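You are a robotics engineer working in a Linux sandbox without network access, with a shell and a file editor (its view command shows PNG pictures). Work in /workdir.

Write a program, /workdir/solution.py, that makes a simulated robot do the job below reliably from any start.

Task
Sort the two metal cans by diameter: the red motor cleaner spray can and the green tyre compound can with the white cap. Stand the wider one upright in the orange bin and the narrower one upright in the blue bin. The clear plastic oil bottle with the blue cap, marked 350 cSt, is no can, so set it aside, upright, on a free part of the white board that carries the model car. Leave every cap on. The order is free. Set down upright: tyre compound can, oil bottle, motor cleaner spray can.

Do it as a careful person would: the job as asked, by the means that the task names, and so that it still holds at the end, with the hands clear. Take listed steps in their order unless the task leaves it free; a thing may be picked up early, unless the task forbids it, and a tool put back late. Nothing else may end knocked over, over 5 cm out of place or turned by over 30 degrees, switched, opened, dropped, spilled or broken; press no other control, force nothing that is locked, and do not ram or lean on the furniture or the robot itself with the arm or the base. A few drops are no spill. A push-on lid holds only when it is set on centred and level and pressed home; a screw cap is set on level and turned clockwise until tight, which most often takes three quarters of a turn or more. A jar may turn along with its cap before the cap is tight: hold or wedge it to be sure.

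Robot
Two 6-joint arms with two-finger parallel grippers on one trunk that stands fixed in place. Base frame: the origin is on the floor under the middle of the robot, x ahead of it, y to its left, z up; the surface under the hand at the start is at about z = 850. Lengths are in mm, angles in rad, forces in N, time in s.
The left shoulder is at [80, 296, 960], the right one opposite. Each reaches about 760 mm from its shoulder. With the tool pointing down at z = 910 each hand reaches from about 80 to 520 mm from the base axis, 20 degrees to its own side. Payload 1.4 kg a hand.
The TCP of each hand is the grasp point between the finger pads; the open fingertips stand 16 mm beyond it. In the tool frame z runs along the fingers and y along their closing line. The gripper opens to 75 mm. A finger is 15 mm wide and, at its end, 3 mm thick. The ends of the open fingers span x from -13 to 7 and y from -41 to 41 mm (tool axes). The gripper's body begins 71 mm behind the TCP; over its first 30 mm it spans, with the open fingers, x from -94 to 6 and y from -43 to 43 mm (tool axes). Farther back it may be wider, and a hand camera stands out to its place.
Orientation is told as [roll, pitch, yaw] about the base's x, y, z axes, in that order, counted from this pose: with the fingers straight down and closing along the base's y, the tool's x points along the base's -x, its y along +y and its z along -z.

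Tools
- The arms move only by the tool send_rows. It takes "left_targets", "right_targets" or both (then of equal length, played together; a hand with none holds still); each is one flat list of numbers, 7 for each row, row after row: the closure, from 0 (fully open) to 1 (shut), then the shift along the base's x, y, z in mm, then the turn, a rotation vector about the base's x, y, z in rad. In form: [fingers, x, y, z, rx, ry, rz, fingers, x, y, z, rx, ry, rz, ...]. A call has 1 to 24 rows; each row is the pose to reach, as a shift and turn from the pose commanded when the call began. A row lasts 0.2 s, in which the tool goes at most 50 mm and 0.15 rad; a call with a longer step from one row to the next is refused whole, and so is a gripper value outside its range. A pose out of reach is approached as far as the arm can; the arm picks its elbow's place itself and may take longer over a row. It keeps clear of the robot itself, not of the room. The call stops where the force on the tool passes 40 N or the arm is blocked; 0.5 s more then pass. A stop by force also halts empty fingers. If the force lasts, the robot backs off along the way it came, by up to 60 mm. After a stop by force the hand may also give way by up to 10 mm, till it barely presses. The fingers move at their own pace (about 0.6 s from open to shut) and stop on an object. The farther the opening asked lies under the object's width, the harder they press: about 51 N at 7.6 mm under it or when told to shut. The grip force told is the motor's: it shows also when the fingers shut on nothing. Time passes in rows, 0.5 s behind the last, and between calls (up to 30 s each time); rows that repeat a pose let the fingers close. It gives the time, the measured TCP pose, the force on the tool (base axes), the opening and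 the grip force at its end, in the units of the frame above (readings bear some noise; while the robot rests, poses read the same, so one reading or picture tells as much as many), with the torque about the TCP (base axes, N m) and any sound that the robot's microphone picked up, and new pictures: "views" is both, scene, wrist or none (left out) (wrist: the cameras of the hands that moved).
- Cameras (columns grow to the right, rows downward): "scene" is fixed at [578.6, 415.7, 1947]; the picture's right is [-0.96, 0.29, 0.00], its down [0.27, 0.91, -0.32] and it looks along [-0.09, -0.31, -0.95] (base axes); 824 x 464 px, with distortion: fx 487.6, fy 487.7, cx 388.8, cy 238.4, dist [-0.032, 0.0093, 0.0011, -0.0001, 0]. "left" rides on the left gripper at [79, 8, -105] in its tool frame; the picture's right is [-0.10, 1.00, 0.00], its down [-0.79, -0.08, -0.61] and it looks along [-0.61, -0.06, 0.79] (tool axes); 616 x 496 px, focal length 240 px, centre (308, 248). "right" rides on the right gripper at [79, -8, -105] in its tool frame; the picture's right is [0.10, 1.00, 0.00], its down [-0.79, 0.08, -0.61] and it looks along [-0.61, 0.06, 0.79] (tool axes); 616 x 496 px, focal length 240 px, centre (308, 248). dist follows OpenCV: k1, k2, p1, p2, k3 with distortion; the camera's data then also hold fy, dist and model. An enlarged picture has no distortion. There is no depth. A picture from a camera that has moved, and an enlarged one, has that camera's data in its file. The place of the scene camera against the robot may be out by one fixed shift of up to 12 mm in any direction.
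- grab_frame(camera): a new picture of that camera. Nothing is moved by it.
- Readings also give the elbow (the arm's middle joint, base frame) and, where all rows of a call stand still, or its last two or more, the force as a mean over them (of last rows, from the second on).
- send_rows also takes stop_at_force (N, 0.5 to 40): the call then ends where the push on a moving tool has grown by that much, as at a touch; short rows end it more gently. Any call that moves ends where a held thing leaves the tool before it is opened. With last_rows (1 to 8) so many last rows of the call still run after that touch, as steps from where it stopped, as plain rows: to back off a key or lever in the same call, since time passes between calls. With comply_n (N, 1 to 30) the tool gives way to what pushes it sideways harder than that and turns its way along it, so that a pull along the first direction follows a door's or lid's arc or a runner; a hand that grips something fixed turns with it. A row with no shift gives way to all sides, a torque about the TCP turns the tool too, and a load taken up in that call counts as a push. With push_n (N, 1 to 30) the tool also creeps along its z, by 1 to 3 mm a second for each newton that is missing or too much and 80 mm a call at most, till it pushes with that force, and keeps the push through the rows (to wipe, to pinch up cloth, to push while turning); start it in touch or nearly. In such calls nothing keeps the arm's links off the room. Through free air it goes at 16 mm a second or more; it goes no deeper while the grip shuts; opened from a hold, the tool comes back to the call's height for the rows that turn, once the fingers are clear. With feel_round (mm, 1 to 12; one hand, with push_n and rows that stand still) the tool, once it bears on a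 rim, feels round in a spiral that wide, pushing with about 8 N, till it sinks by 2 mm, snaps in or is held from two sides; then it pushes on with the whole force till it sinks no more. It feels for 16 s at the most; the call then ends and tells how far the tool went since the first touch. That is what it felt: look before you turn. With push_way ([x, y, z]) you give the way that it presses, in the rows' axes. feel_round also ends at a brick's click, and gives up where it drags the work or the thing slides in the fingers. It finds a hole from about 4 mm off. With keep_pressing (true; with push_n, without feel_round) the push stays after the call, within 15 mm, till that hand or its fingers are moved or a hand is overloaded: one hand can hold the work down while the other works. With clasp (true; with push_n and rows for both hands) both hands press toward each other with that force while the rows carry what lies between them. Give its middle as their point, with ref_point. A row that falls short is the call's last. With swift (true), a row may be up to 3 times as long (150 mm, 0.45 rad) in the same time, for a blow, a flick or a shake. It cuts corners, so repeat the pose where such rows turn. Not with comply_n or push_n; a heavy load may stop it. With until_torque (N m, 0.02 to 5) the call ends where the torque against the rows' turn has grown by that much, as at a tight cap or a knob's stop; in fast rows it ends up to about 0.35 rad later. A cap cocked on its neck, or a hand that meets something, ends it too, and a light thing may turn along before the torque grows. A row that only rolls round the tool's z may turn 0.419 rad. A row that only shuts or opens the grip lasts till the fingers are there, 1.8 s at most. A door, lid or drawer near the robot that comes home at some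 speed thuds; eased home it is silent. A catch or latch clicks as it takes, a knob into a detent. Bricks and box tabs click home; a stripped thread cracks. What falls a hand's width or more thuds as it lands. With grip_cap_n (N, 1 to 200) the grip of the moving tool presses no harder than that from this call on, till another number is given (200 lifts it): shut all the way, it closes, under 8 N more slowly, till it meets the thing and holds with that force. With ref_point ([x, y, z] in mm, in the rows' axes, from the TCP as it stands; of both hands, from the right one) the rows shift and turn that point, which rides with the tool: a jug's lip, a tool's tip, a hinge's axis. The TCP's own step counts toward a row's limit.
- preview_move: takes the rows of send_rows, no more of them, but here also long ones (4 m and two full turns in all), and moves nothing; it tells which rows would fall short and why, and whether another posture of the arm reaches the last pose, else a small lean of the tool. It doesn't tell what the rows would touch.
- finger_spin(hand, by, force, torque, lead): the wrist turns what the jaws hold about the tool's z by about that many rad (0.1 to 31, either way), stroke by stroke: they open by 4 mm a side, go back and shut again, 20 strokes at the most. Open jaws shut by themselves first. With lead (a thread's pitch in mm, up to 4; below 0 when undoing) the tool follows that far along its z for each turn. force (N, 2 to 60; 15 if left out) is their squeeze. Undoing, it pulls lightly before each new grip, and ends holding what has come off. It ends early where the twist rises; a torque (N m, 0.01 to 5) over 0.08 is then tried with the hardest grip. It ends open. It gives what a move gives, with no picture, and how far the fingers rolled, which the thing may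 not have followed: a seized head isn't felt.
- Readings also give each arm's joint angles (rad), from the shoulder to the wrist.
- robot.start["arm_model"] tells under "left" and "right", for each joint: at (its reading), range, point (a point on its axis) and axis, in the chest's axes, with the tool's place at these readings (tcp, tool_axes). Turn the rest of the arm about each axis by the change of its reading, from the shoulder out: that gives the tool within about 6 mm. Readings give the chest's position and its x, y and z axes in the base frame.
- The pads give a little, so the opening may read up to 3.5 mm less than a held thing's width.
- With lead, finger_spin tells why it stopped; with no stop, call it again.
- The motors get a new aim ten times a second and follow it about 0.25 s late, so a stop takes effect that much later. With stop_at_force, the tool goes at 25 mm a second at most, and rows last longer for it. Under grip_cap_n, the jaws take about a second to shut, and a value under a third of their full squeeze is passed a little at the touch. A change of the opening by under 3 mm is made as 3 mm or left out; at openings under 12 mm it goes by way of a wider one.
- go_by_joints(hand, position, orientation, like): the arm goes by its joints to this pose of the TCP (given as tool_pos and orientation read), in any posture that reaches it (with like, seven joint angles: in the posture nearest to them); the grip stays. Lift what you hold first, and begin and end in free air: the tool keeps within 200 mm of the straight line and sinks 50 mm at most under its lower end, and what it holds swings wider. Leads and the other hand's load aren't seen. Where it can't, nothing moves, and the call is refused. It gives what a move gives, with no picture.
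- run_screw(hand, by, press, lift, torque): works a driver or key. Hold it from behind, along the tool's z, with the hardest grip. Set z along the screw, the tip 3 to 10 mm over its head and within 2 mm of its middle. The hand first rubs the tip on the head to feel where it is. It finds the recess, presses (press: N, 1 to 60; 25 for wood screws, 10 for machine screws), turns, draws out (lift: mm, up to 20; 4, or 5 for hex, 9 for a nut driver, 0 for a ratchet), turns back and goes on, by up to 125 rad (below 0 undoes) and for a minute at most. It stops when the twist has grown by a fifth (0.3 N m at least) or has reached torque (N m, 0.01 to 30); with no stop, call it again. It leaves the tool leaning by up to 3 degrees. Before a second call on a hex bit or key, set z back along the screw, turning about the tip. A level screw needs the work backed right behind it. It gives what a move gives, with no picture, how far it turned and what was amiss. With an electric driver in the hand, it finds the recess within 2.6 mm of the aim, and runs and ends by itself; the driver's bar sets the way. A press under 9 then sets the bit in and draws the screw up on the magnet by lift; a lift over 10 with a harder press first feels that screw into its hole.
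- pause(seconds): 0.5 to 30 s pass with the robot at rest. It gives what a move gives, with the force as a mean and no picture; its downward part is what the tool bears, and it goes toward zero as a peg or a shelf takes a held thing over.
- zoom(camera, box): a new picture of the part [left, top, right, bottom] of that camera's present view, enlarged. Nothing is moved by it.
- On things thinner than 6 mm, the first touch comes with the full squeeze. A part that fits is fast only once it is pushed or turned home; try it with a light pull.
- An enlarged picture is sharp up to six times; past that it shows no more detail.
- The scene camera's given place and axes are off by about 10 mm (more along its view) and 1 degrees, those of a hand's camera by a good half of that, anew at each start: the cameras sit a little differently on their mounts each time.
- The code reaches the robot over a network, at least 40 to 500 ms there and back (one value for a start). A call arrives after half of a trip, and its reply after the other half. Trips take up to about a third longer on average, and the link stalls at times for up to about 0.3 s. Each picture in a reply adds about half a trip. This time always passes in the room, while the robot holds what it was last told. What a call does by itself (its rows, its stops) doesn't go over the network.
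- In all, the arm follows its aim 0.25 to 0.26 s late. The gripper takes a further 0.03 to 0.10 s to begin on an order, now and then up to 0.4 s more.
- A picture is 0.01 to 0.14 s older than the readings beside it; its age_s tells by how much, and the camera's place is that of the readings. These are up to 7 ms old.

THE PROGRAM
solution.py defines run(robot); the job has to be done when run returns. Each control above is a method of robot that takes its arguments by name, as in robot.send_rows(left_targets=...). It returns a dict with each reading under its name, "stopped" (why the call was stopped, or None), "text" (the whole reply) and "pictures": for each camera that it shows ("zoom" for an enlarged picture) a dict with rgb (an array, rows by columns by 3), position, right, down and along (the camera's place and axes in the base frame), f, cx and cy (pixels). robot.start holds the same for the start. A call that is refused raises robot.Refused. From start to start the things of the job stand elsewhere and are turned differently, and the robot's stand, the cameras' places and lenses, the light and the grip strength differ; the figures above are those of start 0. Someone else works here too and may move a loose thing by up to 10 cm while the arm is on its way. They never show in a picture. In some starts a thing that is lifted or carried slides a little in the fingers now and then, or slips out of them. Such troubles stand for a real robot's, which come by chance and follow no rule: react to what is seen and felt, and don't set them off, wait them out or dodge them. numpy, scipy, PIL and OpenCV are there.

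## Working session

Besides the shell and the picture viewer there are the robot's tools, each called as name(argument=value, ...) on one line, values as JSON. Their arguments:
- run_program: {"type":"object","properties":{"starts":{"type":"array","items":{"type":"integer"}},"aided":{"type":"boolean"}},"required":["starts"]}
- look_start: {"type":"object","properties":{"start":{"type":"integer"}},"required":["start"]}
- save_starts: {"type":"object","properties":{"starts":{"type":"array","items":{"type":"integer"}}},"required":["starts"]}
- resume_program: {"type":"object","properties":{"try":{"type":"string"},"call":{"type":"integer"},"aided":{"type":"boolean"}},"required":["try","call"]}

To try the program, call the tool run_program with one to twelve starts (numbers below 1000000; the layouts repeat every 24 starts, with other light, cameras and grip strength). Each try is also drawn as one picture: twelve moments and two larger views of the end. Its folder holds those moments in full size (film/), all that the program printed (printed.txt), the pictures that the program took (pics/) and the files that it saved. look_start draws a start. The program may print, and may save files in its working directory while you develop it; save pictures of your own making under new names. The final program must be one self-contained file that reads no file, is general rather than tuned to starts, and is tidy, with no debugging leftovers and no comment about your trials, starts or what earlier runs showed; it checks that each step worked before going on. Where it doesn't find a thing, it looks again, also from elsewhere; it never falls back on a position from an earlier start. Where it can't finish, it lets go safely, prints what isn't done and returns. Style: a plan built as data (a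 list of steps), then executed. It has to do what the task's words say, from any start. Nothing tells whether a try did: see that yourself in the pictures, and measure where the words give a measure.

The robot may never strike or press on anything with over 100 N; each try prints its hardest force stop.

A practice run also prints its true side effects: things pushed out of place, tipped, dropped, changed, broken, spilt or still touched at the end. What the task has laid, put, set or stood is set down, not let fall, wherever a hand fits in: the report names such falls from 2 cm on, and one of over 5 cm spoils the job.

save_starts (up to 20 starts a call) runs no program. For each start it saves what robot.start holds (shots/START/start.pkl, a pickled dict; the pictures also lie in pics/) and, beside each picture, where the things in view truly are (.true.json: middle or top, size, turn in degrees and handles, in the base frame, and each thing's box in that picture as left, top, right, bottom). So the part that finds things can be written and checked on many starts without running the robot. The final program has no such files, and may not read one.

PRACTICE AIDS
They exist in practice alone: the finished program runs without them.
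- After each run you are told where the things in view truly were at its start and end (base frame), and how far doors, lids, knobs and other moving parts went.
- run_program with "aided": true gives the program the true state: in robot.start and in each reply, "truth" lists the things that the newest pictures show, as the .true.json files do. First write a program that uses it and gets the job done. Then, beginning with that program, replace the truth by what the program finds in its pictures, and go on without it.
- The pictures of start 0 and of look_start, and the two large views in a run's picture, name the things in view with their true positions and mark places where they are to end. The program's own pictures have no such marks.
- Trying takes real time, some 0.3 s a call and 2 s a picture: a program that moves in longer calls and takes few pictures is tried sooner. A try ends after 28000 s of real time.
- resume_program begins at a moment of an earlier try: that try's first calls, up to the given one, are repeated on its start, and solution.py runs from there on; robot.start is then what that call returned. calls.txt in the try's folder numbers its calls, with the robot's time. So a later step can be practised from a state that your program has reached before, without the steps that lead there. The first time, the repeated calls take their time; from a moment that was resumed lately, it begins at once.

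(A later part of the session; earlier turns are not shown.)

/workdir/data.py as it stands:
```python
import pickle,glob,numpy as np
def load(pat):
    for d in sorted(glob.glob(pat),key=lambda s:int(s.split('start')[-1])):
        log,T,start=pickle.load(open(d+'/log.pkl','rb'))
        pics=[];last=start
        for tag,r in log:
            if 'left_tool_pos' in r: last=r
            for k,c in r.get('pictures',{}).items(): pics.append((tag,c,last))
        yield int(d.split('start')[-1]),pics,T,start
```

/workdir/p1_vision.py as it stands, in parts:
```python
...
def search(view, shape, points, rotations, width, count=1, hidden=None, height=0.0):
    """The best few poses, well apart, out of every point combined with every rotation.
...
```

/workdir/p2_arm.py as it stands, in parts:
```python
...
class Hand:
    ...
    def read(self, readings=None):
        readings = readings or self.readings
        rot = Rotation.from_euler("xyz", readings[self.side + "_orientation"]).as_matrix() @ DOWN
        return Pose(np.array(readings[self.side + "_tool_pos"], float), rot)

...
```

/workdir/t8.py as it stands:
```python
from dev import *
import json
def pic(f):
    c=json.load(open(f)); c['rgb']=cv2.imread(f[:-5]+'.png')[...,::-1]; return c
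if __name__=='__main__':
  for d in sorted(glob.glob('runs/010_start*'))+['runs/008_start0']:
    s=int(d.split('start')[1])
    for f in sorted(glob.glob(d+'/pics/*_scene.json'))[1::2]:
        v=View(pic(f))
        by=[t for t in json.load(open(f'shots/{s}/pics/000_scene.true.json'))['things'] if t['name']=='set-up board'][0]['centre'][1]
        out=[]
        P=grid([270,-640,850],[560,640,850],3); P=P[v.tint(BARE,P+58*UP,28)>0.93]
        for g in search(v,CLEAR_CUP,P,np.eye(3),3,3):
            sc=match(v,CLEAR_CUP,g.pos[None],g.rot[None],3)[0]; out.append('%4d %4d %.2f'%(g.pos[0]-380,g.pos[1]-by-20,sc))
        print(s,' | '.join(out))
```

View /tmp/a.png

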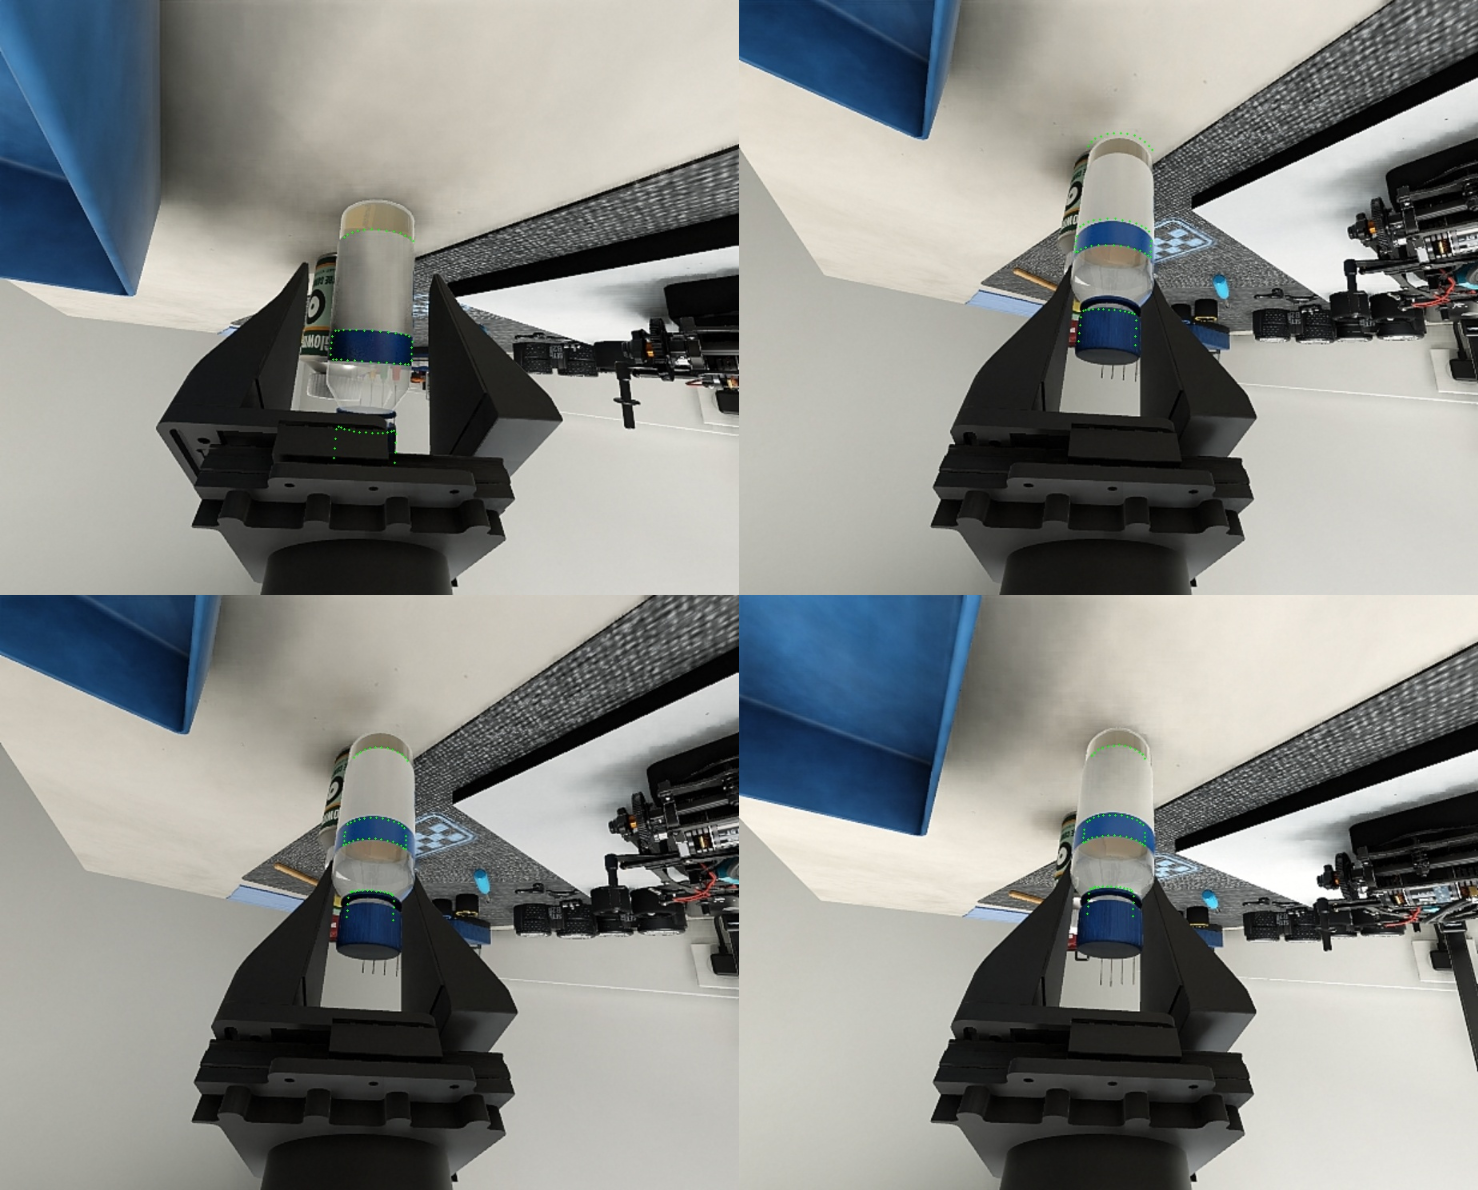

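```bash
cd /workdir && grep -l "loads" *.py; for f in $(grep -l "loads2" *.py); do echo "== $f"; cat $f; done | head -150; cat dev.py
```

```text
margins.py
mkds.py
nudges.py
t18.py
t21.py
t22.py
t24.py
t27.py
t29.py
t30.py
== t29.py
# sequences: reference picture + in-hand pictures, with true shifts
from t8 import *
import re,dev,json
from multiprocessing import Pool
num=lambda f:int(f.split('/')[-1].split('_')[0])
def cam(c): return Pose(np.array(c['position'],float),np.column_stack([c[x] for x in ('right','down','along')]))
st=pickle.load(open('shots/0/start.pkl','rb'))
INTOOL={s:tool(st,s).inverse()@cam(st['pictures'][s]) for s in SIDE}
TN={'mot':'motor cleaner can','tyr':'tyre compound can','oil':'damper oil bottle'}
def cases(d):
  try:
    fs=sorted(glob.glob(d+'/pics/*_left.json')+glob.glob(d+'/pics/*_right.json'),key=num)[2:]
    TR=dict(json.loads(l) for l in open(d+'/truth.jsonl'))
    def true(f,name):
        for k in range(num(f),num(f)-3,-1):
            for t in TR.get(k,[]):
                if t['name']==TN[name[:3]]: return np.array(t['centre'],float)
    M={}
    for side,f in zip(('left','right'),fs[:2]):
        c=pic(f); t=cam(c)@INTOOL[side].inverse()
        v=View(c); g,=search(v,FINGERS,t.pos+grid([-18]*3,[18]*3,3),t.rot,2)
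        seen,sc=fit(v,FINGERS,g,[8]*3+[0.01]*3,prior=t,reaches=(4,3,2,1.5)); M[side]=seen.inverse()@t@INTOOL[side]
    k=2; prev=''; B=dev.Bench(None); out=[]; cur=None
    for l in open(d+'/trace.txt'):
        if l.startswith('DROP') or 'does not stand' in l: break
        if 'SETB' in l and 'slid too far' not in l: cur=None
        if l.startswith('step approach'): item=next(i for i in B.items if i.name in l)
        if l.startswith('move'):
            side=l.split()[1]; pitch=float(l.split()[3]); h=float(re.search(r'grasp \[(.*?)\]',l)[1].split()[2])-850
        if l.startswith('step lift'):
            cur=dict(ref=fs[k-1],M=(M[side].pos,M[side].rot),name=item.name,pitch=pitch,h=h,side=side,true0=true(fs[k-1],item.name),loads=[])
            if h>30: out.append(cur)
        if l.startswith('load') or (l.startswith('sight') and not prev.startswith('load')):
            if l.startswith('load') and cur:
                assert side in fs[k],(d,l,fs[k])
                cur['loads'].append((fs[k],true(fs[k],item.name),l))
            k+=1
        prev=l
    return out
  except Exception as e:
    print(d,repr(e)[:200]); return []
if __name__=='__main__':
    ds=[d for r in ('014','015','016','017','018','019','021','022','023') for d in sorted(glob.glob('runs/%s_start*'%r))]
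    A=[c for o in Pool(2).map(cases,ds) for c in o if c['loads']]
    pickle.dump(A,open('loads2.pkl','wb')); print(len(A),sum(len(c['loads']) for c in A),sum(t is None for c in A for _,t,_ in c['loads']),sum(c['true0'] is None for c in A))
== t30.py
from t8 import *
import dev,time
from multiprocessing import Pool
cv2.setNumThreads(1)
cam=lambda c: Pose(np.array(c['position'],float),np.column_stack([c[x] for x in ('right','down','along')]))
A=pickle.load(open('loads2.pkl','rb'))
def one(a):
    B=dev.Bench(None); item=next(i for i in B.items if i.name==a['name']); M=Pose(*a['M'])
    t=Pose(np.array([400.,0,950]),aim(0.7,a['pitch']))
    H=dev.Hand(None,'left',{'left_tool_pos':t.pos,'left_orientation':Rotation.from_matrix(t.rot@DOWN).as_euler('xyz')})
    V=lambda c: View(c,t@M@cam(c).inverse())
    c0=pic(a['ref']); v=V(c0); e=t@Pose(a['h']*UP,aim(0,a['pitch'])).inverse()
    hid=lambda P: H.behind_palm(v.camera.pos,P)
    g,=search(v,item.shape,e.pos+grid([-6]*3,[6]*3,2),e.rot,2.5,1,hid)
    item.pose,_=fit(v,item.shape,g,[4,4,4,.02,.02,.01],hid,prior=e,pivot=t.pos,reaches=(4,3,2,1.5))
    H.view=lambda: v; H.take(item); out=[]; log=[]
    dev.trace=lambda k,*x: log.append(x[2])
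    mid=lambda: H.held.apply(item.shape.height*0.47*UP); m0=mid(); h0=dev.centred(H.held); r0=h0.rot
    intool=lambda c,p: (M@cam(c).inverse()).apply(p)
    for f,tr,l in a['loads']:
        c=pic(f); v=V(c); log.append(-1); H.check_load(v,hid)
        e=H.held; o=(H.held.inverse()@h0).pos
        out.append((f[5:-5],a['name'][:3],a['h'],log[-1],np.linalg.norm(H.held.pos-h0.pos),o[2],np.hypot(*o[:2]),np.degrees(turn_between(r0,H.held.rot))[1],H.hold))
    return out
if __name__=='__main__':
    O=Pool(2).map(one,A); R=[r for o in O for r in o]; pickle.dump(O,open('/tmp/R.pkl','wb'))
    for n in ('mot','tyr','oil'):
        X=np.array([r[3:] for o in O for r in o[:-1] if r[1]==n and max(x[4] for x in o)<9]); print(n,len(X),'score',np.percentile(X[:,0],[0,2,10,50]).round(2).tolist(),*[(k,np.percentile(abs(X[:,i]),[50,90,100]).round(1).tolist()) for i,k in ((2,'along'),(3,'across'),(4,'swing'))])
    for o in O:
        X=np.array([r[3:] for r in o])
        if X[:,1].max()>=9 or X[:,0].min()<0.42: print(o[0][0][:11],o[0][1],'sc %.2f'%X[:,0].min(),'al',X[[0,-1],2].round().tolist(),'ac',X[[0,-1],3].round().tolist(),'sw',X[[0,-1],4].round().tolist(),'hold %.0f'%X[0,5])
import sys,os,pickle,glob
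exec(''.join(open('/workdir/'+f).read() for f in ('p0_head.py','p1_vision.py','p2_arm.py','p3_bench.py','p4_plan.py','p5_steps.py'))); trace=lambda *a:None
from mont import mont
from data import load
np.set_printoptions(precision=1,suppress=True,linewidth=200)
def tool(r,h): return Pose(np.array(r[h+'_tool_pos'],float), Rotation.from_euler('xyz',r[h+'_orientation']).as_matrix()@DOWN)
COL=[(0,255,0),(255,255,0),(255,255,0),(0,255,255),(255,0,255),(255,0,0),(0,0,255)]
def draw(view,items,S=3,pad=25,size=None):
    im=cv2.resize(view.data['rgb'][...,::-1],None,fx=S,fy=S,interpolation=cv2.INTER_CUBIC); al=[]
    for shape,pose in items:
        P,_,_,seen=(x[0] for x in placed_edges(view,shape,pose.pos[None],pose.rot[None]))
        uv=(view.project(P[seen])+0.5)*S-0.5; al.append(uv)
        for q,ch in zip(uv,shape.channel[seen]): cv2.circle(im,tuple(np.round(q*16).astype(int)),20,COL[ch],-1,cv2.LINE_AA,4)
    al=np.vstack(al)
    if pad is None or not len(al): return im
    c=(al.min(0)+al.max(0))/2; w=np.ptp(al,axis=0).max()/2+pad*S
    return cv2.getRectSubPix(im,(int(2*w),int(2*w)),tuple(float(x) for x in c))
def residuals(view,shape,pose,span=3):
    P,N,T,seen=(x[0] for x in placed_edges(view,shape,pose.pos[None],pose.rot[None]))
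    px=view.project(P); n=unit(view.project(P+T)-px)[:,::-1]*[1,-1]
    g=((view.project(P+N)-px)*n).sum(1); n*=np.sign(g)[:,None]; g=np.abs(g)+1e-6
    st=np.linspace(-span,span,61); L=px[:,None]+(st[None,:,None]*g[:,None,None])*n[:,None]
    rise=view.sample(shape.channel[:,None],L+1.2*n[:,None])-view.sample(shape.channel[:,None],L-1.2*n[:,None])
    b=rise.argmax(1); s=rise.max(1)/CONTRAST[shape.channel]
    return np.where(seen&(s>0.3),st[b],np.nan), np.where(seen,s,np.nan)
SH={'motor cleaner can':SPRAY_CAN,'tyre compound can':TYRE_CAN,'damper oil bottle':OIL_BOTTLE}
def mount(c,r,h):
    v=View(c); t=tool(r,h); F=Fingers()
    p=search(v,F,t.pos+grid([-15]*3,[15]*3,3),t.rot,2)[0]
    p,sc=fit(v,F,p,[8]*3+[.01]*3,prior=t)
    return p.inverse()@t
def true_pose(T,n):
    t=T[n]; c=np.array(t['centre'],float)
    if n.startswith('bin'): return Pose(np.r_[c[:2],850],about_z(np.radians(t['yaw'])))
    R=turn([0,-np.radians(t['tilt']),0])
    return Pose(c-R[:,2]*t['size'][2]/2,R)
def shape_of(T,n):
    if n in SH: return SH[n]
    return ORANGE_BIN if n==max((k for k in T if k.startswith('bin')),key=lambda k:T[k]['centre'][1]) else BLUE_BIN
def shots():
    import json
    for s in sorted(int(x) for x in os.listdir('shots')):
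        st=pickle.load(open(f'shots/{s}/start.pkl','rb')); T={}
        for t in json.load(open(f'shots/{s}/pics/000_scene.true.json'))['things']: T[t['name'] if t['name']!='parts bin' else 'bin%d'%round(t['centre'][1])]=t
        yield s,st,T
class Multi:
    def __init__(s,items): s.items=items; s.channel=np.concatenate([a.channel for a,b in items])
    def edges(s,eyes,pick=slice(None)):
        out=[]
        for sh,p in s.items:
            P,N,T,v=sh.edges(p.inverse().apply(eyes)); out.append((p.apply(P),N@p.rot.T,T@p.rot.T,v))
        return [np.concatenate(x,1)[:,pick] for x in zip(*out)]
def true_cam(c,T):
    v=View(c); items=[(shape_of(T,n),true_pose(T,n)) for n in T if n.startswith('bin')]+[(BOARD,Pose(np.r_[T['set-up board']['centre'][:2],850.]))]
    M=Multi(items); p=search(v,M,grid([-60,-60,0],[60,60,0],4),np.eye(3),5)[0]
    p,sc=fit(v,M,p,[30,30,30,.03,.03,.03],pivot=np.array([500,0,850.]),reaches=(16,12,8,6,4,3,2))
    return p.inverse(),sc
```

```bash
cd /workdir && sed -e "s/('014','015','016','017','018','019','021','022','023')/('014','015','016','017','018','019','021','022','023','024','025','026','028','029','036','037')/" -e "s/loads2.pkl/loads3.pkl/" t29.py > t41.py && time python3 t41.py && sed -e "s/loads2.pkl/loads3.pkl/" t30.py > t42.py && time python3 t42.py
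```

```text
372 2035 259 2
Still running in the background as job /tmp/bash_jobs.1000/2a4adb38b53f (pid 12953).
real	0m26.:00s
user	0m41.060s
sys	0m9.163s
```

```bash
cat /tmp/bash_jobs.1000/2a4adb38b53f/stdout /tmp/bash_jobs.1000/2a4adb38b53f/stderr; ps aux | grep t42 | head; nproc
```

```text
372 2035 259 2

real	0m26.:00s
user	0m41.060s
sys	0m9.163s
agent    13314  0.0  0.0   4320  2676 ?        S    02:53   0:00 grep t42
2
```

```bash
cat /tmp/bash_jobs.1000/2a4adb38b53f/stdout /tmp/bash_jobs.1000/2a4adb38b53f/stderr; ps aux | grep t42 | head; cat t8.py | head -30
```

```text
372 2035 259 2

real	0m26.:00s
user	0m41.060s
sys	0m9.163s
agent    13536  0.0  0.0   4320  2680 ?        S    03:03   0:00 grep t42
from dev import *
import json
def pic(f):
    c=json.load(open(f)); c['rgb']=cv2.imread(f[:-5]+'.png')[...,::-1]; return c
if __name__=='__main__':
  for d in sorted(glob.glob('runs/010_start*'))+['runs/008_start0']:
    s=int(d.split('start')[1])
    for f in sorted(glob.glob(d+'/pics/*_scene.json'))[1::2]:
        v=View(pic(f))
        by=[t for t in json.load(open(f'shots/{s}/pics/000_scene.true.json'))['things'] if t['name']=='set-up board'][0]['centre'][1]
        out=[]
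        P=grid([270,-640,850],[560,640,850],3); P=P[v.tint(BARE,P+58*UP,28)>0.93]
        for g in search(v,CLEAR_CUP,P,np.eye(3),3,3):
            sc=match(v,CLEAR_CUP,g.pos[None],g.rot[None],3)[0]; out.append('%4d %4d %.2f'%(g.pos[0]-380,g.pos[1]-by-20,sc))
        print(s,' | '.join(out))
```

```bash
cd /workdir && cat > t43.py <<'EOF'
import time
exec(open('t42.py').read().split("if __name__")[0])
for n in ('mot','tyr','oil'):
    a=next(a for a in A if a['name'][:3]==n); t=time.process_time(); o=one(a); print(n,len(o),time.process_time()-t)
EOF
python3 t43.py
```

```text
mot 7 16.748181922
tyr 5 6.098782793000002
oil 5 3.9974000620000005
```

```bash
cat /tmp/bash_jobs.1000/2a4adb38b53f/stdout; cd /workdir; cp /tmp/R.pkl R_base.pkl; python3 - <<'EOF'
import pickle,json,glob,numpy as np
A=pickle.load(open('loads3.pkl','rb')); O=pickle.load(open('R_base.pkl','rb'))
TN={'mot':'motor cleaner can','tyr':'tyre compound can','oil':'damper oil bottle'}
num=lambda f:int(f.split('/')[-1].split('_')[0])
for i,(a,o) in enumerate(zip(A,O)):
    d='/'.join(a['ref'].split('/')[:2]); TR=dict(json.loads(l) for l in open(d+'/truth.jsonl'))
    ts=[]
    for f,_,_ in a['loads']:
        ts.append(next((t['tilt'] for k in range(num(f),num(f)-3,-1) for t in TR.get(k,[]) if t['name']==TN[a['name'][:3]]),-1))
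    if max(ts)>=6: print(i,d[5:],a['name'][:3],'tilt',ts,'sw',[round(r[7]) for r in o],'al',round(o[-1][5]),'ac',round(o[-1][6]))
EOF
```

```text
372 2035 259 2
mot 450 score [0.52, 0.55, 0.79, 0.85] ('along', [0.4, 3.6, 8.0]) ('across', [0.8, 3.4, 7.0]) ('swing', [0.1, 0.3, 1.3])
tyr 447 score [0.25, 0.33, 0.69, 0.81] ('along', [0.4, 1.0, 8.4]) ('across', [1.1, 2.9, 7.8]) ('swing', [0.1, 0.3, 1.2])
oil 176 score [0.62, 0.62, 0.66, 0.76] ('along', [0.6, 3.4, 5.9]) ('across', [1.7, 4.3, 7.6]) ('swing', [0.0, 0.2, 0.3])
014_start13 oil sc 0.86 al [23.0, 28.0] ac [1.0, 2.0] sw [0.0, 0.0] hold 4
015_start14 mot sc 0.72 al [24.0, 28.0] ac [21.0, 19.0] sw [0.0, 1.0] hold 4
015_start2/ mot sc 0.71 al [21.0, 23.0] ac [14.0, 17.0] sw [0.0, 0.0] hold 13
015_start20 tyr sc 0.39 al [-1.0, 3.0] ac [3.0, 7.0] sw [-0.0, -0.0] hold 46
015_start23 mot sc 0.73 al [15.0, 15.0] ac [9.0, 11.0] sw [0.0, 1.0] hold 20
015_start23 oil sc 0.83 al [18.0, 19.0] ac [1.0, 2.0] sw [0.0, 1.0] hold 9
015_start8/ mot sc 0.79 al [19.0, 21.0] ac [12.0, 12.0] sw [0.0, 1.0] hold 15
016_start16 oil sc 0.81 al [10.0, 10.0] ac [2.0, 2.0] sw [-0.0, -0.0] hold 15
016_start2/ oil sc 0.84 al [15.0, 15.0] ac [2.0, 2.0] sw [-0.0, -0.0] hold 8
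017_start16 oil sc 0.78 al [13.0, 13.0] ac [2.0, 2.0] sw [-0.0, -0.0] hold 21
017_start2/ mot sc 0.74 al [20.0, 18.0] ac [16.0, 16.0] sw [0.0, -1.0] hold 10
017_start6/ mot sc 0.77 al [21.0, 20.0] ac [17.0, 18.0] sw [0.0, 0.0] hold 13
018_start16 oil sc 0.77 al [16.0, 16.0] ac [3.0, 3.0] sw [-0.0, -0.0] hold 17
018_start2/ mot sc 0.76 al [17.0, 17.0] ac [12.0, 12.0] sw [0.0, 0.0] hold 21
019_start16 tyr sc 0.62 al [23.0, 24.0] ac [3.0, 3.0] sw [0.0, 1.0] hold 22
021_start54 tyr sc 0.61 al [11.0, 14.0] ac [3.0, 1.0] sw [0.0, 1.0] hold 37
022_start61 oil sc 0.19 al [44.0, 44.0] ac [25.0, 25.0] sw [0.0, 0.0] hold -17
022_start63 mot sc 0.73 al [13.0, 17.0] ac [9.0, 12.0] sw [0.0, 1.0] hold 24
022_start65 oil sc 0.76 al [10.0, 10.0] ac [1.0, 3.0] sw [-0.0, -0.0] hold 26
023_start61 tyr sc 0.25 al [-0.0, -0.0] ac [1.0, 1.0] sw [0.0, 0.0] hold 43
023_start61 tyr sc 0.70 al [27.0, 28.0] ac [7.0, 6.0] sw [0.0, 1.0] hold 10
023_start61 oil sc 0.75 al [12.0, 12.0] ac [3.0, 2.0] sw [-0.0, -0.0] hold 34
023_start61 tyr sc 0.57 al [0.0, 9.0] ac [1.0, 1.0] sw [-0.0, -0.0] hold 41
023_start74 tyr sc 0.55 al [29.0, 28.0] ac [1.0, 10.0] sw [-0.0, 0.0] hold 19
023_start74 mot sc 0.72 al [-0.0, 11.0] ac [1.0, 1.0] sw [-0.0, -0.0] hold 52
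023_start77 mot sc 0.77 al [40.0, 40.0] ac [24.0, 24.0] sw [3.0, 3.0] hold -6
024_start77 tyr sc 0.51 al [-0.0, -2.0] ac [2.0, 9.0] sw [-0.0, -0.0] hold 44
024_start77 mot sc 0.72 al [-13.0, -15.0] ac [16.0, 18.0] sw [3.0, 2.0] hold 52
024_start77 oil sc 0.30 al [15.0, 16.0] ac [6.0, 6.0] sw [-0.0, -0.0] hold 39
024_start80 oil sc 0.65 al [-3.0, -3.0] ac [8.0, 8.0] sw [-0.0, 0.0] hold 40
024_start81 mot sc 0.75 al [-13.0, -15.0] ac [16.0, 17.0] sw [3.0, 2.0] hold 51
024_start81 oil sc 0.27 al [23.0, 23.0] ac [14.0, 14.0] sw [-0.0, -0.0] hold 27
024_start84 mot sc 0.52 al [-10.0, -4.0] ac [12.0, 12.0] sw [-3.0, -3.0] hold 57
024_start84 oil sc 0.30 al [-6.0, -16.0] ac [3.0, 16.0] sw [-0.0, -0.0] hold 52
024_start85 oil sc 0.75 al [-5.0, -7.0] ac [8.0, 12.0] sw [0.0, 0.0] hold 52
024_start86 tyr sc 0.25 al [18.0, 18.0] ac [21.0, 21.0] sw [0.0, 0.0] hold 18
024_start87 oil sc 0.39 al [-12.0, 41.0] ac [21.0, 3.0] sw [-0.0, -0.0] hold 39
024_start87 tyr sc 0.45 al [-3.0, -15.0] ac [15.0, 13.0] sw [0.0, 0.0] hold 50
024_start88 mot sc 0.51 al [-7.0, -1.0] ac [9.0, 6.0] sw [3.0, 1.0] hold 46
024_start88 oil sc 0.20 al [19.0, 42.0] ac [14.0, 18.0] sw [0.0, 0.0] hold 27
024_start89 oil sc 0.35 al [-13.0, 43.0] ac [14.0, 35.0] sw [0.0, -0.0] hold 55
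024_start90 mot sc 0.82 al [-16.0, -16.0] ac [13.0, 13.0] sw [0.0, 0.0] hold 50
024_start90 oil sc 0.32 al [17.0, 32.0] ac [17.0, 5.0] sw [-0.0, 0.0] hold 23
025_start86 tyr sc 0.30 al [20.0, 20.0] ac [21.0, 21.0] sw [0.0, 0.0] hold 19
025_start91 oil sc 0.56 al [16.0, 3.0] ac [21.0, 3.0] sw [0.0, -0.0] hold 25
025_start92 oil sc 0.20 al [20.0, 20.0] ac [16.0, 16.0] sw [0.0, 0.0] hold 24
025_start93 oil sc 0.33 al [0.0, 45.0] ac [0.0, 18.0] sw [0.0, -0.0] hold 55
025_start93 mot sc 0.29 al [13.0, 13.0] ac [17.0, 17.0] sw [0.0, 0.0] hold 28
025_start94 oil sc 0.34 al [4.0, 4.0] ac [4.0, 38.0] sw [-0.0, -0.0] hold 50
025_start95 oil sc 0.38 al [38.0, 38.0] ac [2.0, 1.0] sw [0.0, -0.0] hold 12
025_start95 tyr sc 0.32 al [-0.0, 7.0] ac [1.0, 5.0] sw [-0.0, 1.0] hold 52
025_start96 mot sc 0.71 al [-13.0, -15.0] ac [16.0, 17.0] sw [3.0, 3.0] hold 50
025_start96 oil sc 0.28 al [22.0, 31.0] ac [13.0, 4.0] sw [-0.0, -0.0] hold 30
025_start97 mot sc 0.57 al [-11.0, -21.0] ac [14.0, 15.0] sw [6.0, 0.0] hold 39
025_start97 oil sc 0.19 al [24.0, 24.0] ac [10.0, 10.0] sw [0.0, 0.0] hold 25
028_start10 mot sc 0.73 al [-14.0, -13.0] ac [20.0, 22.0] sw [0.0, 0.0] hold 46
028_start10 oil sc 0.28 al [21.0, 7.0] ac [12.0, 4.0] sw [0.0, 0.0] hold 25
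028_start10 tyr sc 0.28 al [-10.0, -15.0] ac [8.0, 23.0] sw [0.0, -0.0] hold 64
028_start10 tyr sc 0.21 al [37.0, 37.0] ac [27.0, 27.0] sw [-0.0, -0.0] hold -3
028_start10 mot sc 0.54 al [-12.0, -10.0] ac [5.0, 5.0] sw [-0.0, -0.0] hold 52
028_start10 oil sc 0.29 al [22.0, 36.0] ac [15.0, 3.0] sw [-0.0, -0.0] hold 26
028_start10 mot sc 0.75 al [-13.0, -15.0] ac [18.0, 18.0] sw [3.0, 2.0] hold 49
028_start10 oil sc 0.45 al [15.0, 7.0] ac [16.0, 6.0] sw [-0.0, -0.0] hold 31
028_start10 mot sc 0.74 al [-15.0, 3.0] ac [10.0, 25.0] sw [0.0, 0.0] hold 51
028_start10 oil sc 0.22 al [24.0, 24.0] ac [15.0, 15.0] sw [0.0, 0.0] hold 24
028_start10 oil sc 0.54 al [1.0, -0.0] ac [9.0, 4.0] sw [-0.0, 0.0] hold 50
028_start10 tyr sc 0.52 al [-7.0, -15.0] ac [13.0, 15.0] sw [0.0, 0.0] hold 47
028_start10 oil sc 0.27 al [23.0, 23.0] ac [9.0, 9.0] sw [-0.0, -0.0] hold 32
028_start10 tyr sc 0.48 al [-1.0, 1.0] ac [15.0, 7.0] sw [0.0, 1.0] hold 34
028_start10 mot sc 0.68 al [-14.0, -19.0] ac [11.0, 14.0] sw [3.0, 2.0] hold 48
028_start10 oil sc 0.38 al [22.0, 4.0] ac [15.0, 2.0] sw [-0.0, -0.0] hold 28
028_start11 oil sc 0.29 al [0.0, 13.0] ac [0.0, 12.0] sw [0.0, -0.0] hold 54
028_start11 tyr sc 0.36 al [17.0, 23.0] ac [25.0, 28.0] sw [0.0, -0.0] hold 26
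028_start24 mot sc 0.65 al [-12.0, -17.0] ac [17.0, 19.0] sw [3.0, 1.0] hold 48
028_start24 oil sc 0.30 al [21.0, 21.0] ac [12.0, 12.0] sw [0.0, 0.0] hold 27
028_start25 tyr sc 0.31 al [26.0, 26.0] ac [12.0, 12.0] sw [-0.0, -0.0] hold 18
028_start98 mot sc 0.66 al [-13.0, -21.0] ac [8.0, 12.0] sw [3.0, 0.0] hold 43
028_start98 oil sc 0.25 al [17.0, 16.0] ac [16.0, 3.0] sw [0.0, -0.0] hold 21
029_start11 oil sc 0.28 al [38.0, 37.0] ac [3.0, 7.0] sw [-0.0, -0.0] hold 9
029_start11 tyr sc 0.46 al [-4.0, -4.0] ac [14.0, 7.0] sw [0.0, 1.0] hold 47
029_start11 mot sc 0.82 al [4.0, 14.0] ac [7.0, 7.0] sw [0.0, 1.0] hold 47
029_start11 oil sc 0.46 al [-9.0, -10.0] ac [13.0, 15.0] sw [-0.0, -0.0] hold 37
029_start12 mot sc 0.78 al [-15.0, -16.0] ac [17.0, 19.0] sw [0.0, 1.0] hold 51
029_start12 oil sc 0.23 al [22.0, 14.0] ac [12.0, 0.0] sw [-0.0, -0.0] hold 27
029_start13 oil sc 0.29 al [43.0, 42.0] ac [4.0, 4.0] sw [-0.0, -0.0] hold 12
029_start13 tyr sc 0.25 al [0.0, 0.0] ac [2.0, 2.0] sw [-0.0, -0.0] hold 37
029_start14 mot sc 0.76 al [3.0, 10.0] ac [7.0, 10.0] sw [0.0, 1.0] hold 47
029_start14 oil sc 0.35 al [24.0, 45.0] ac [15.0, 2.0] sw [-0.0, 0.0] hold 25
029_start14 oil sc 0.35 al [-13.0, 16.0] ac [9.0, 15.0] sw [0.0, 0.0] hold 54
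029_start70 oil sc 0.38 al [24.0, 11.0] ac [19.0, 8.0] sw [0.0, 0.0] hold 22
029_start74 tyr sc 0.43 al [4.0, 5.0] ac [6.0, 13.0] sw [0.0, 0.0] hold 31
029_start95 tyr sc 0.34 al [-0.0, 8.0] ac [3.0, 1.0] sw [0.0, 1.0] hold 53
029_start98 mot sc 0.82 al [-15.0, -12.0] ac [19.0, 20.0] sw [0.0, 1.0] hold 51
029_start98 oil sc 0.26 al [22.0, 22.0] ac [18.0, 18.0] sw [0.0, 0.0] hold 22
036_start14 mot sc 0.70 al [-13.0, -17.0] ac [14.0, 15.0] sw [3.0, 2.0] hold 50
036_start14 oil sc 0.35 al [10.0, 19.0] ac [7.0, 8.0] sw [-0.0, -0.0] hold 40
036_start14 oil sc 0.38 al [-13.0, 41.0] ac [21.0, 5.0] sw [-0.0, -0.0] hold 39
036_start14 tyr sc 0.73 al [2.0, 0.0] ac [9.0, 6.0] sw [-0.0, -0.0] hold 40
036_start14 oil sc 0.28 al [-0.0, 38.0] ac [6.0, 2.0] sw [-0.0, -0.0] hold 44
036_start14 tyr sc 0.30 al [-9.0, -9.0] ac [9.0, 9.0] sw [-0.0, -0.0] hold 27
036_start14 oil sc 0.72 al [-5.0, -5.0] ac [6.0, 6.0] sw [0.0, 0.0] hold 53
036_start14 tyr sc 0.29 al [11.0, 11.0] ac [16.0, 16.0] sw [0.0, 0.0] hold 20
036_start14 oil sc 0.28 al [19.0, 43.0] ac [15.0, 21.0] sw [-0.0, -0.0] hold 27
036_start15 oil sc 0.34 al [4.0, 42.0] ac [3.0, 7.0] sw [-0.0, 0.0] hold 43
036_start15 mot sc 0.53 al [-9.0, -8.0] ac [4.0, 1.0] sw [-0.0, -1.0] hold 56
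036_start15 oil sc 0.33 al [-0.0, 42.0] ac [3.0, 3.0] sw [0.0, -0.0] hold 50
036_start15 tyr sc 0.30 al [0.0, 0.0] ac [6.0, 6.0] sw [0.0, 0.0] hold 36
036_start15 oil sc 0.66 al [-0.0, -0.0] ac [2.0, 2.0] sw [0.0, 0.0] hold 43
036_start15 tyr sc 0.46 al [-4.0, -15.0] ac [15.0, 13.0] sw [0.0, 0.0] hold 48
036_start15 mot sc 0.48 al [-14.0, -13.0] ac [14.0, 15.0] sw [0.0, -0.0] hold 43
036_start15 oil sc 0.41 al [15.0, 3.0] ac [18.0, 6.0] sw [-0.0, 0.0] hold 23
036_start15 oil sc 0.42 al [-10.0, -14.0] ac [19.0, 11.0] sw [0.0, -0.0] hold 29
036_start15 tyr sc 0.29 al [0.0, 0.0] ac [23.0, 23.0] sw [-0.0, -0.0] hold 30
037_start15 mot sc 0.68 al [-14.0, -18.0] ac [16.0, 18.0] sw [3.0, 2.0] hold 50
037_start15 oil sc 0.18 al [23.0, 23.0] ac [10.0, 10.0] sw [-0.0, -0.0] hold 26
037_start15 oil sc 0.64 al [-1.0, 16.0] ac [7.0, 6.0] sw [-0.0, -0.0] hold 56
037_start15 tyr sc 0.29 al [22.0, 31.0] ac [21.0, 8.0] sw [0.0, 1.0] hold 19
037_start15 mot sc 0.69 al [-0.0, 14.0] ac [1.0, 1.0] sw [0.0, 0.0] hold 50
037_start15 oil sc 0.29 al [-0.0, 40.0] ac [1.0, 5.0] sw [-0.0, -0.0] hold 51
037_start15 oil sc 0.37 al [17.0, 31.0] ac [21.0, 1.0] sw [0.0, 0.0] hold 26
037_start15 tyr sc 0.30 al [-0.0, 18.0] ac [9.0, 38.0] sw [0.0, 0.0] hold 43
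037_start16 oil sc 0.22 al [23.0, 23.0] ac [18.0, 18.0] sw [0.0, 0.0] hold 21
037_start16 oil sc 0.27 al [25.0, 55.0] ac [12.0, 38.0] sw [-0.0, -0.0] hold 29
037_start16 mot sc 0.79 al [-14.0, -15.0] ac [20.0, 22.0] sw [-0.0, -0.0] hold 43
037_start16 oil sc 0.30 al [16.0, 28.0] ac [14.0, 6.0] sw [-0.0, 0.0] hold 27
037_start16 oil sc 0.25 al [22.0, 22.0] ac [12.0, 12.0] sw [0.0, 0.0] hold 26
037_start16 mot sc 0.75 al [4.0, 4.0] ac [8.0, 9.0] sw [0.0, 0.0] hold 43
037_start16 oil sc 0.23 al [20.0, 16.0] ac [13.0, 8.0] sw [0.0, -0.0] hold 29
037_start16 oil sc 0.42 al [18.0, 40.0] ac [19.0, 3.0] sw [-0.0, -0.0] hold 26
037_start16 oil sc 0.26 al [21.0, 38.0] ac [18.0, 17.0] sw [0.0, 0.0] hold 22
037_start16 oil sc 0.13 al [-11.0, 79.0] ac [15.0, 9.0] sw [0.0, 0.0] hold 46
037_start16 tyr sc 0.36 al [5.0, 5.0] ac [3.0, 4.0] sw [0.0, 0.0] hold 49
037_start17 mot sc 0.78 al [-13.0, -15.0] ac [18.0, 17.0] sw [3.0, 2.0] hold 54
037_start17 oil sc 0.28 al [24.0, 24.0] ac [15.0, 15.0] sw [-0.0, -0.0] hold 26
53 016_start13 oil tilt [90] sw [0] al 5 ac 2
56 016_start16 oil tilt [90] sw [0] al 10 ac 2
57 016_start18 mot tilt [90] sw [0] al 0 ac 0
60 016_start2 oil tilt [90] sw [0] al 15 ac 2
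62 016_start6 oil tilt [90] sw [0] al 0 ac 0
64 017_start0 oil tilt [90] sw [0] al 0 ac 1
67 017_start13 oil tilt [88] sw [0] al 0 ac 3
70 017_start16 oil tilt [90] sw [0] al 13 ac 2
85 018_start0 oil tilt [90] sw [0] al 1 ac 1
88 018_start13 oil tilt [88] sw [0] al 1 ac 1
91 018_start16 oil tilt [90] sw [0] al 16 ac 3
93 018_start2 tyr tilt [90] sw [0] al 1 ac 0
96 019_start13 oil tilt [88] sw [0] al 1 ac 1
99 019_start16 oil tilt [90] sw [0] al 1 ac 0
103 019_start43 tyr tilt [90] sw [0] al 0 ac 0
125 022_start61 oil tilt [90, 90] sw [0, 0] al 44 ac 25
168 023_start74 tyr tilt [7, 0, 0, 0, 0, 0] sw [0, 0, 0, 0, 0, 0] al 28 ac 10
177 023_start77 oil tilt [90, 90, 90, 90, 90, 90] sw [0, 0, 0, 0, 0, 0] al 0 ac 0
270 028_start254 oil tilt [5, 6, 0, 0, 0, 0, 0] sw [0, 0, 0, 0, 0, 0, 0] al -5 ac 5
```

```bash
cd /workdir && python3 - <<'EOF'
s=open('t41.py').read()
s=s.replace("""            cur=dict(ref=fs[k-1]""","""            k+=int(d[5:8])>=24
            cur=dict(ref=fs[k-1]""")
open('t41.py','w').write(s)
EOF
python3 t41.py && python3 - <<'EOF'
import pickle,json,glob,numpy as np,re
A=pickle.load(open('/workdir/loads3.pkl','rb'))
TN={'mot':'motor cleaner can','tyr':'tyre compound can','oil':'damper oil bottle'}
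num=lambda f:int(f.split('/')[-1].split('_')[0])
for i,a in enumerate(A):
    d='/workdir/'+'/'.join(a['ref'].split('/')[:2]); TR=dict(json.loads(l) for l in open(d+'/truth.jsonl'))
    ts=[next((t['tilt'] for k in range(num(f),num(f)-3,-1) for t in TR.get(k,[]) if t['name']==TN[a['name'][:3]]),-1) for f,_,_ in a['loads']]
    sl=np.array([[float(x) for x in re.search(r'slid \[(.*?)\]',l)[1].split()] for _,_,l in a['loads']])
    if int(d.split('/')[-1][:3])>=23 and (max(ts)>=6 or np.linalg.norm(sl,axis=1).max()>9): print(i,d[14:],a['name'][:3],'tilt',ts,'slid',np.linalg.norm(sl,axis=1).round().tolist())
EOF
```

```text
372 2035 440 4
145 023_start61 tyr tilt [0] slid [23.0]
146 023_start61 tyr tilt [3, 3, 3, 3] slid [29.0, 0.0, 0.0, 0.0]
148 023_start61 oil tilt [0, 0, 0, 0, 0, 0] slid [12.0, 1.0, 1.0, 0.0, 0.0, 0.0]
149 023_start61 tyr tilt [-1, -1, -1, -1, -1] slid [1.0, 10.0, 0.0, 1.0, 1.0]
168 023_start74 tyr tilt [7, 0, 0, 0, 0, 0] slid [30.0, 5.0, 1.0, 0.0, 1.0, 3.0]
171 023_start76 tyr tilt [3, 0, 0, 0, 0] slid [1.0, 1.0, 1.0, 2.0, 13.0]
175 023_start77 mot tilt [0, 0, 0] slid [44.0, 2.0, 1.0]
177 023_start77 oil tilt [90, 90, 90, 90, 90, 90] slid [30.0, 1.0, 32.0, 6.0, 0.0, 1.0]
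186 024_start77 oil tilt [0, 0, -1, -1, -1] slid [15.0, 1.0, 0.0, 0.0, 1.0]
200 024_start86 oil tilt [0, 0, 0, 0, 0] slid [9.0, 1.0, 2.0, 1.0, 1.0]
234 025_start96 oil tilt [-1, -1, -1, -1, -1] slid [24.0, 2.0, 1.0, 1.0, 1.0]
235 025_start97 tyr tilt [0, 0, 0, 0, 0, 0] slid [1.0, 1.0, 1.0, 1.0, 5.0, 12.0]
249 028_start103 mot tilt [1, 1, 1, 1, 1, 1] slid [23.0, 1.0, 2.0, 2.0, 1.0, 1.0]
273 028_start98 mot tilt [0, 0, 0, 0, 0, 70] slid [1.0, 1.0, 1.0, 1.0, 1.0, 1.0]
274 028_start98 oil tilt [0, 0, 0, 0, 0] slid [18.0, 1.0, 2.0, 1.0, 1.0]
283 029_start122 oil tilt [0, -1, -1, -1, -1] slid [12.0, 1.0, 1.0, 1.0, 1.0]
305 036_start144 tyr tilt [0, 0, 0, 0, 0, 0] slid [1.0, 1.0, 2.0, 0.0, 2.0, 10.0]
313 036_start146 tyr tilt [0, 0, -1, -1, -1, -1] slid [1.0, 0.0, 2.0, 1.0, 10.0, 14.0]
331 036_start153 oil tilt [0, -1, -1, -1, -1, -1] slid [1.0, 1.0, 5.0, 14.0, 9.0, 1.0]
339 037_start158 oil tilt [0, 0, 0, 0, 0] slid [17.0, 2.0, 1.0, 1.0, 2.0]
340 037_start158 tyr tilt [0, 0, -1, -1, -1, -1] slid [28.0, 1.0, 1.0, 0.0, 4.0, 1.0]
341 037_start159 mot tilt [0, 0, 0, 0, 0, 0] slid [11.0, 1.0, 0.0, 4.0, 1.0, 1.0]
342 037_start159 oil tilt [0, 0, 0, 0, 0, 0, 0] slid [48.0, 30.0, 5.0, 0.0, 1.0, 1.0, 1.0]
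343 037_start159 oil tilt [0, 0, 0, 0, 0] slid [28.0, 2.0, 1.0, 3.0, 1.0]
359 037_start164 oil tilt [0, -1, -1, -1, -1, -1] slid [13.0, 1.0, 1.0, 1.0, 0.0, 1.0]
362 037_start165 oil tilt [-1, -1, -1, -1, -1] slid [32.0, 1.0, 1.0, 3.0, 1.0]
```

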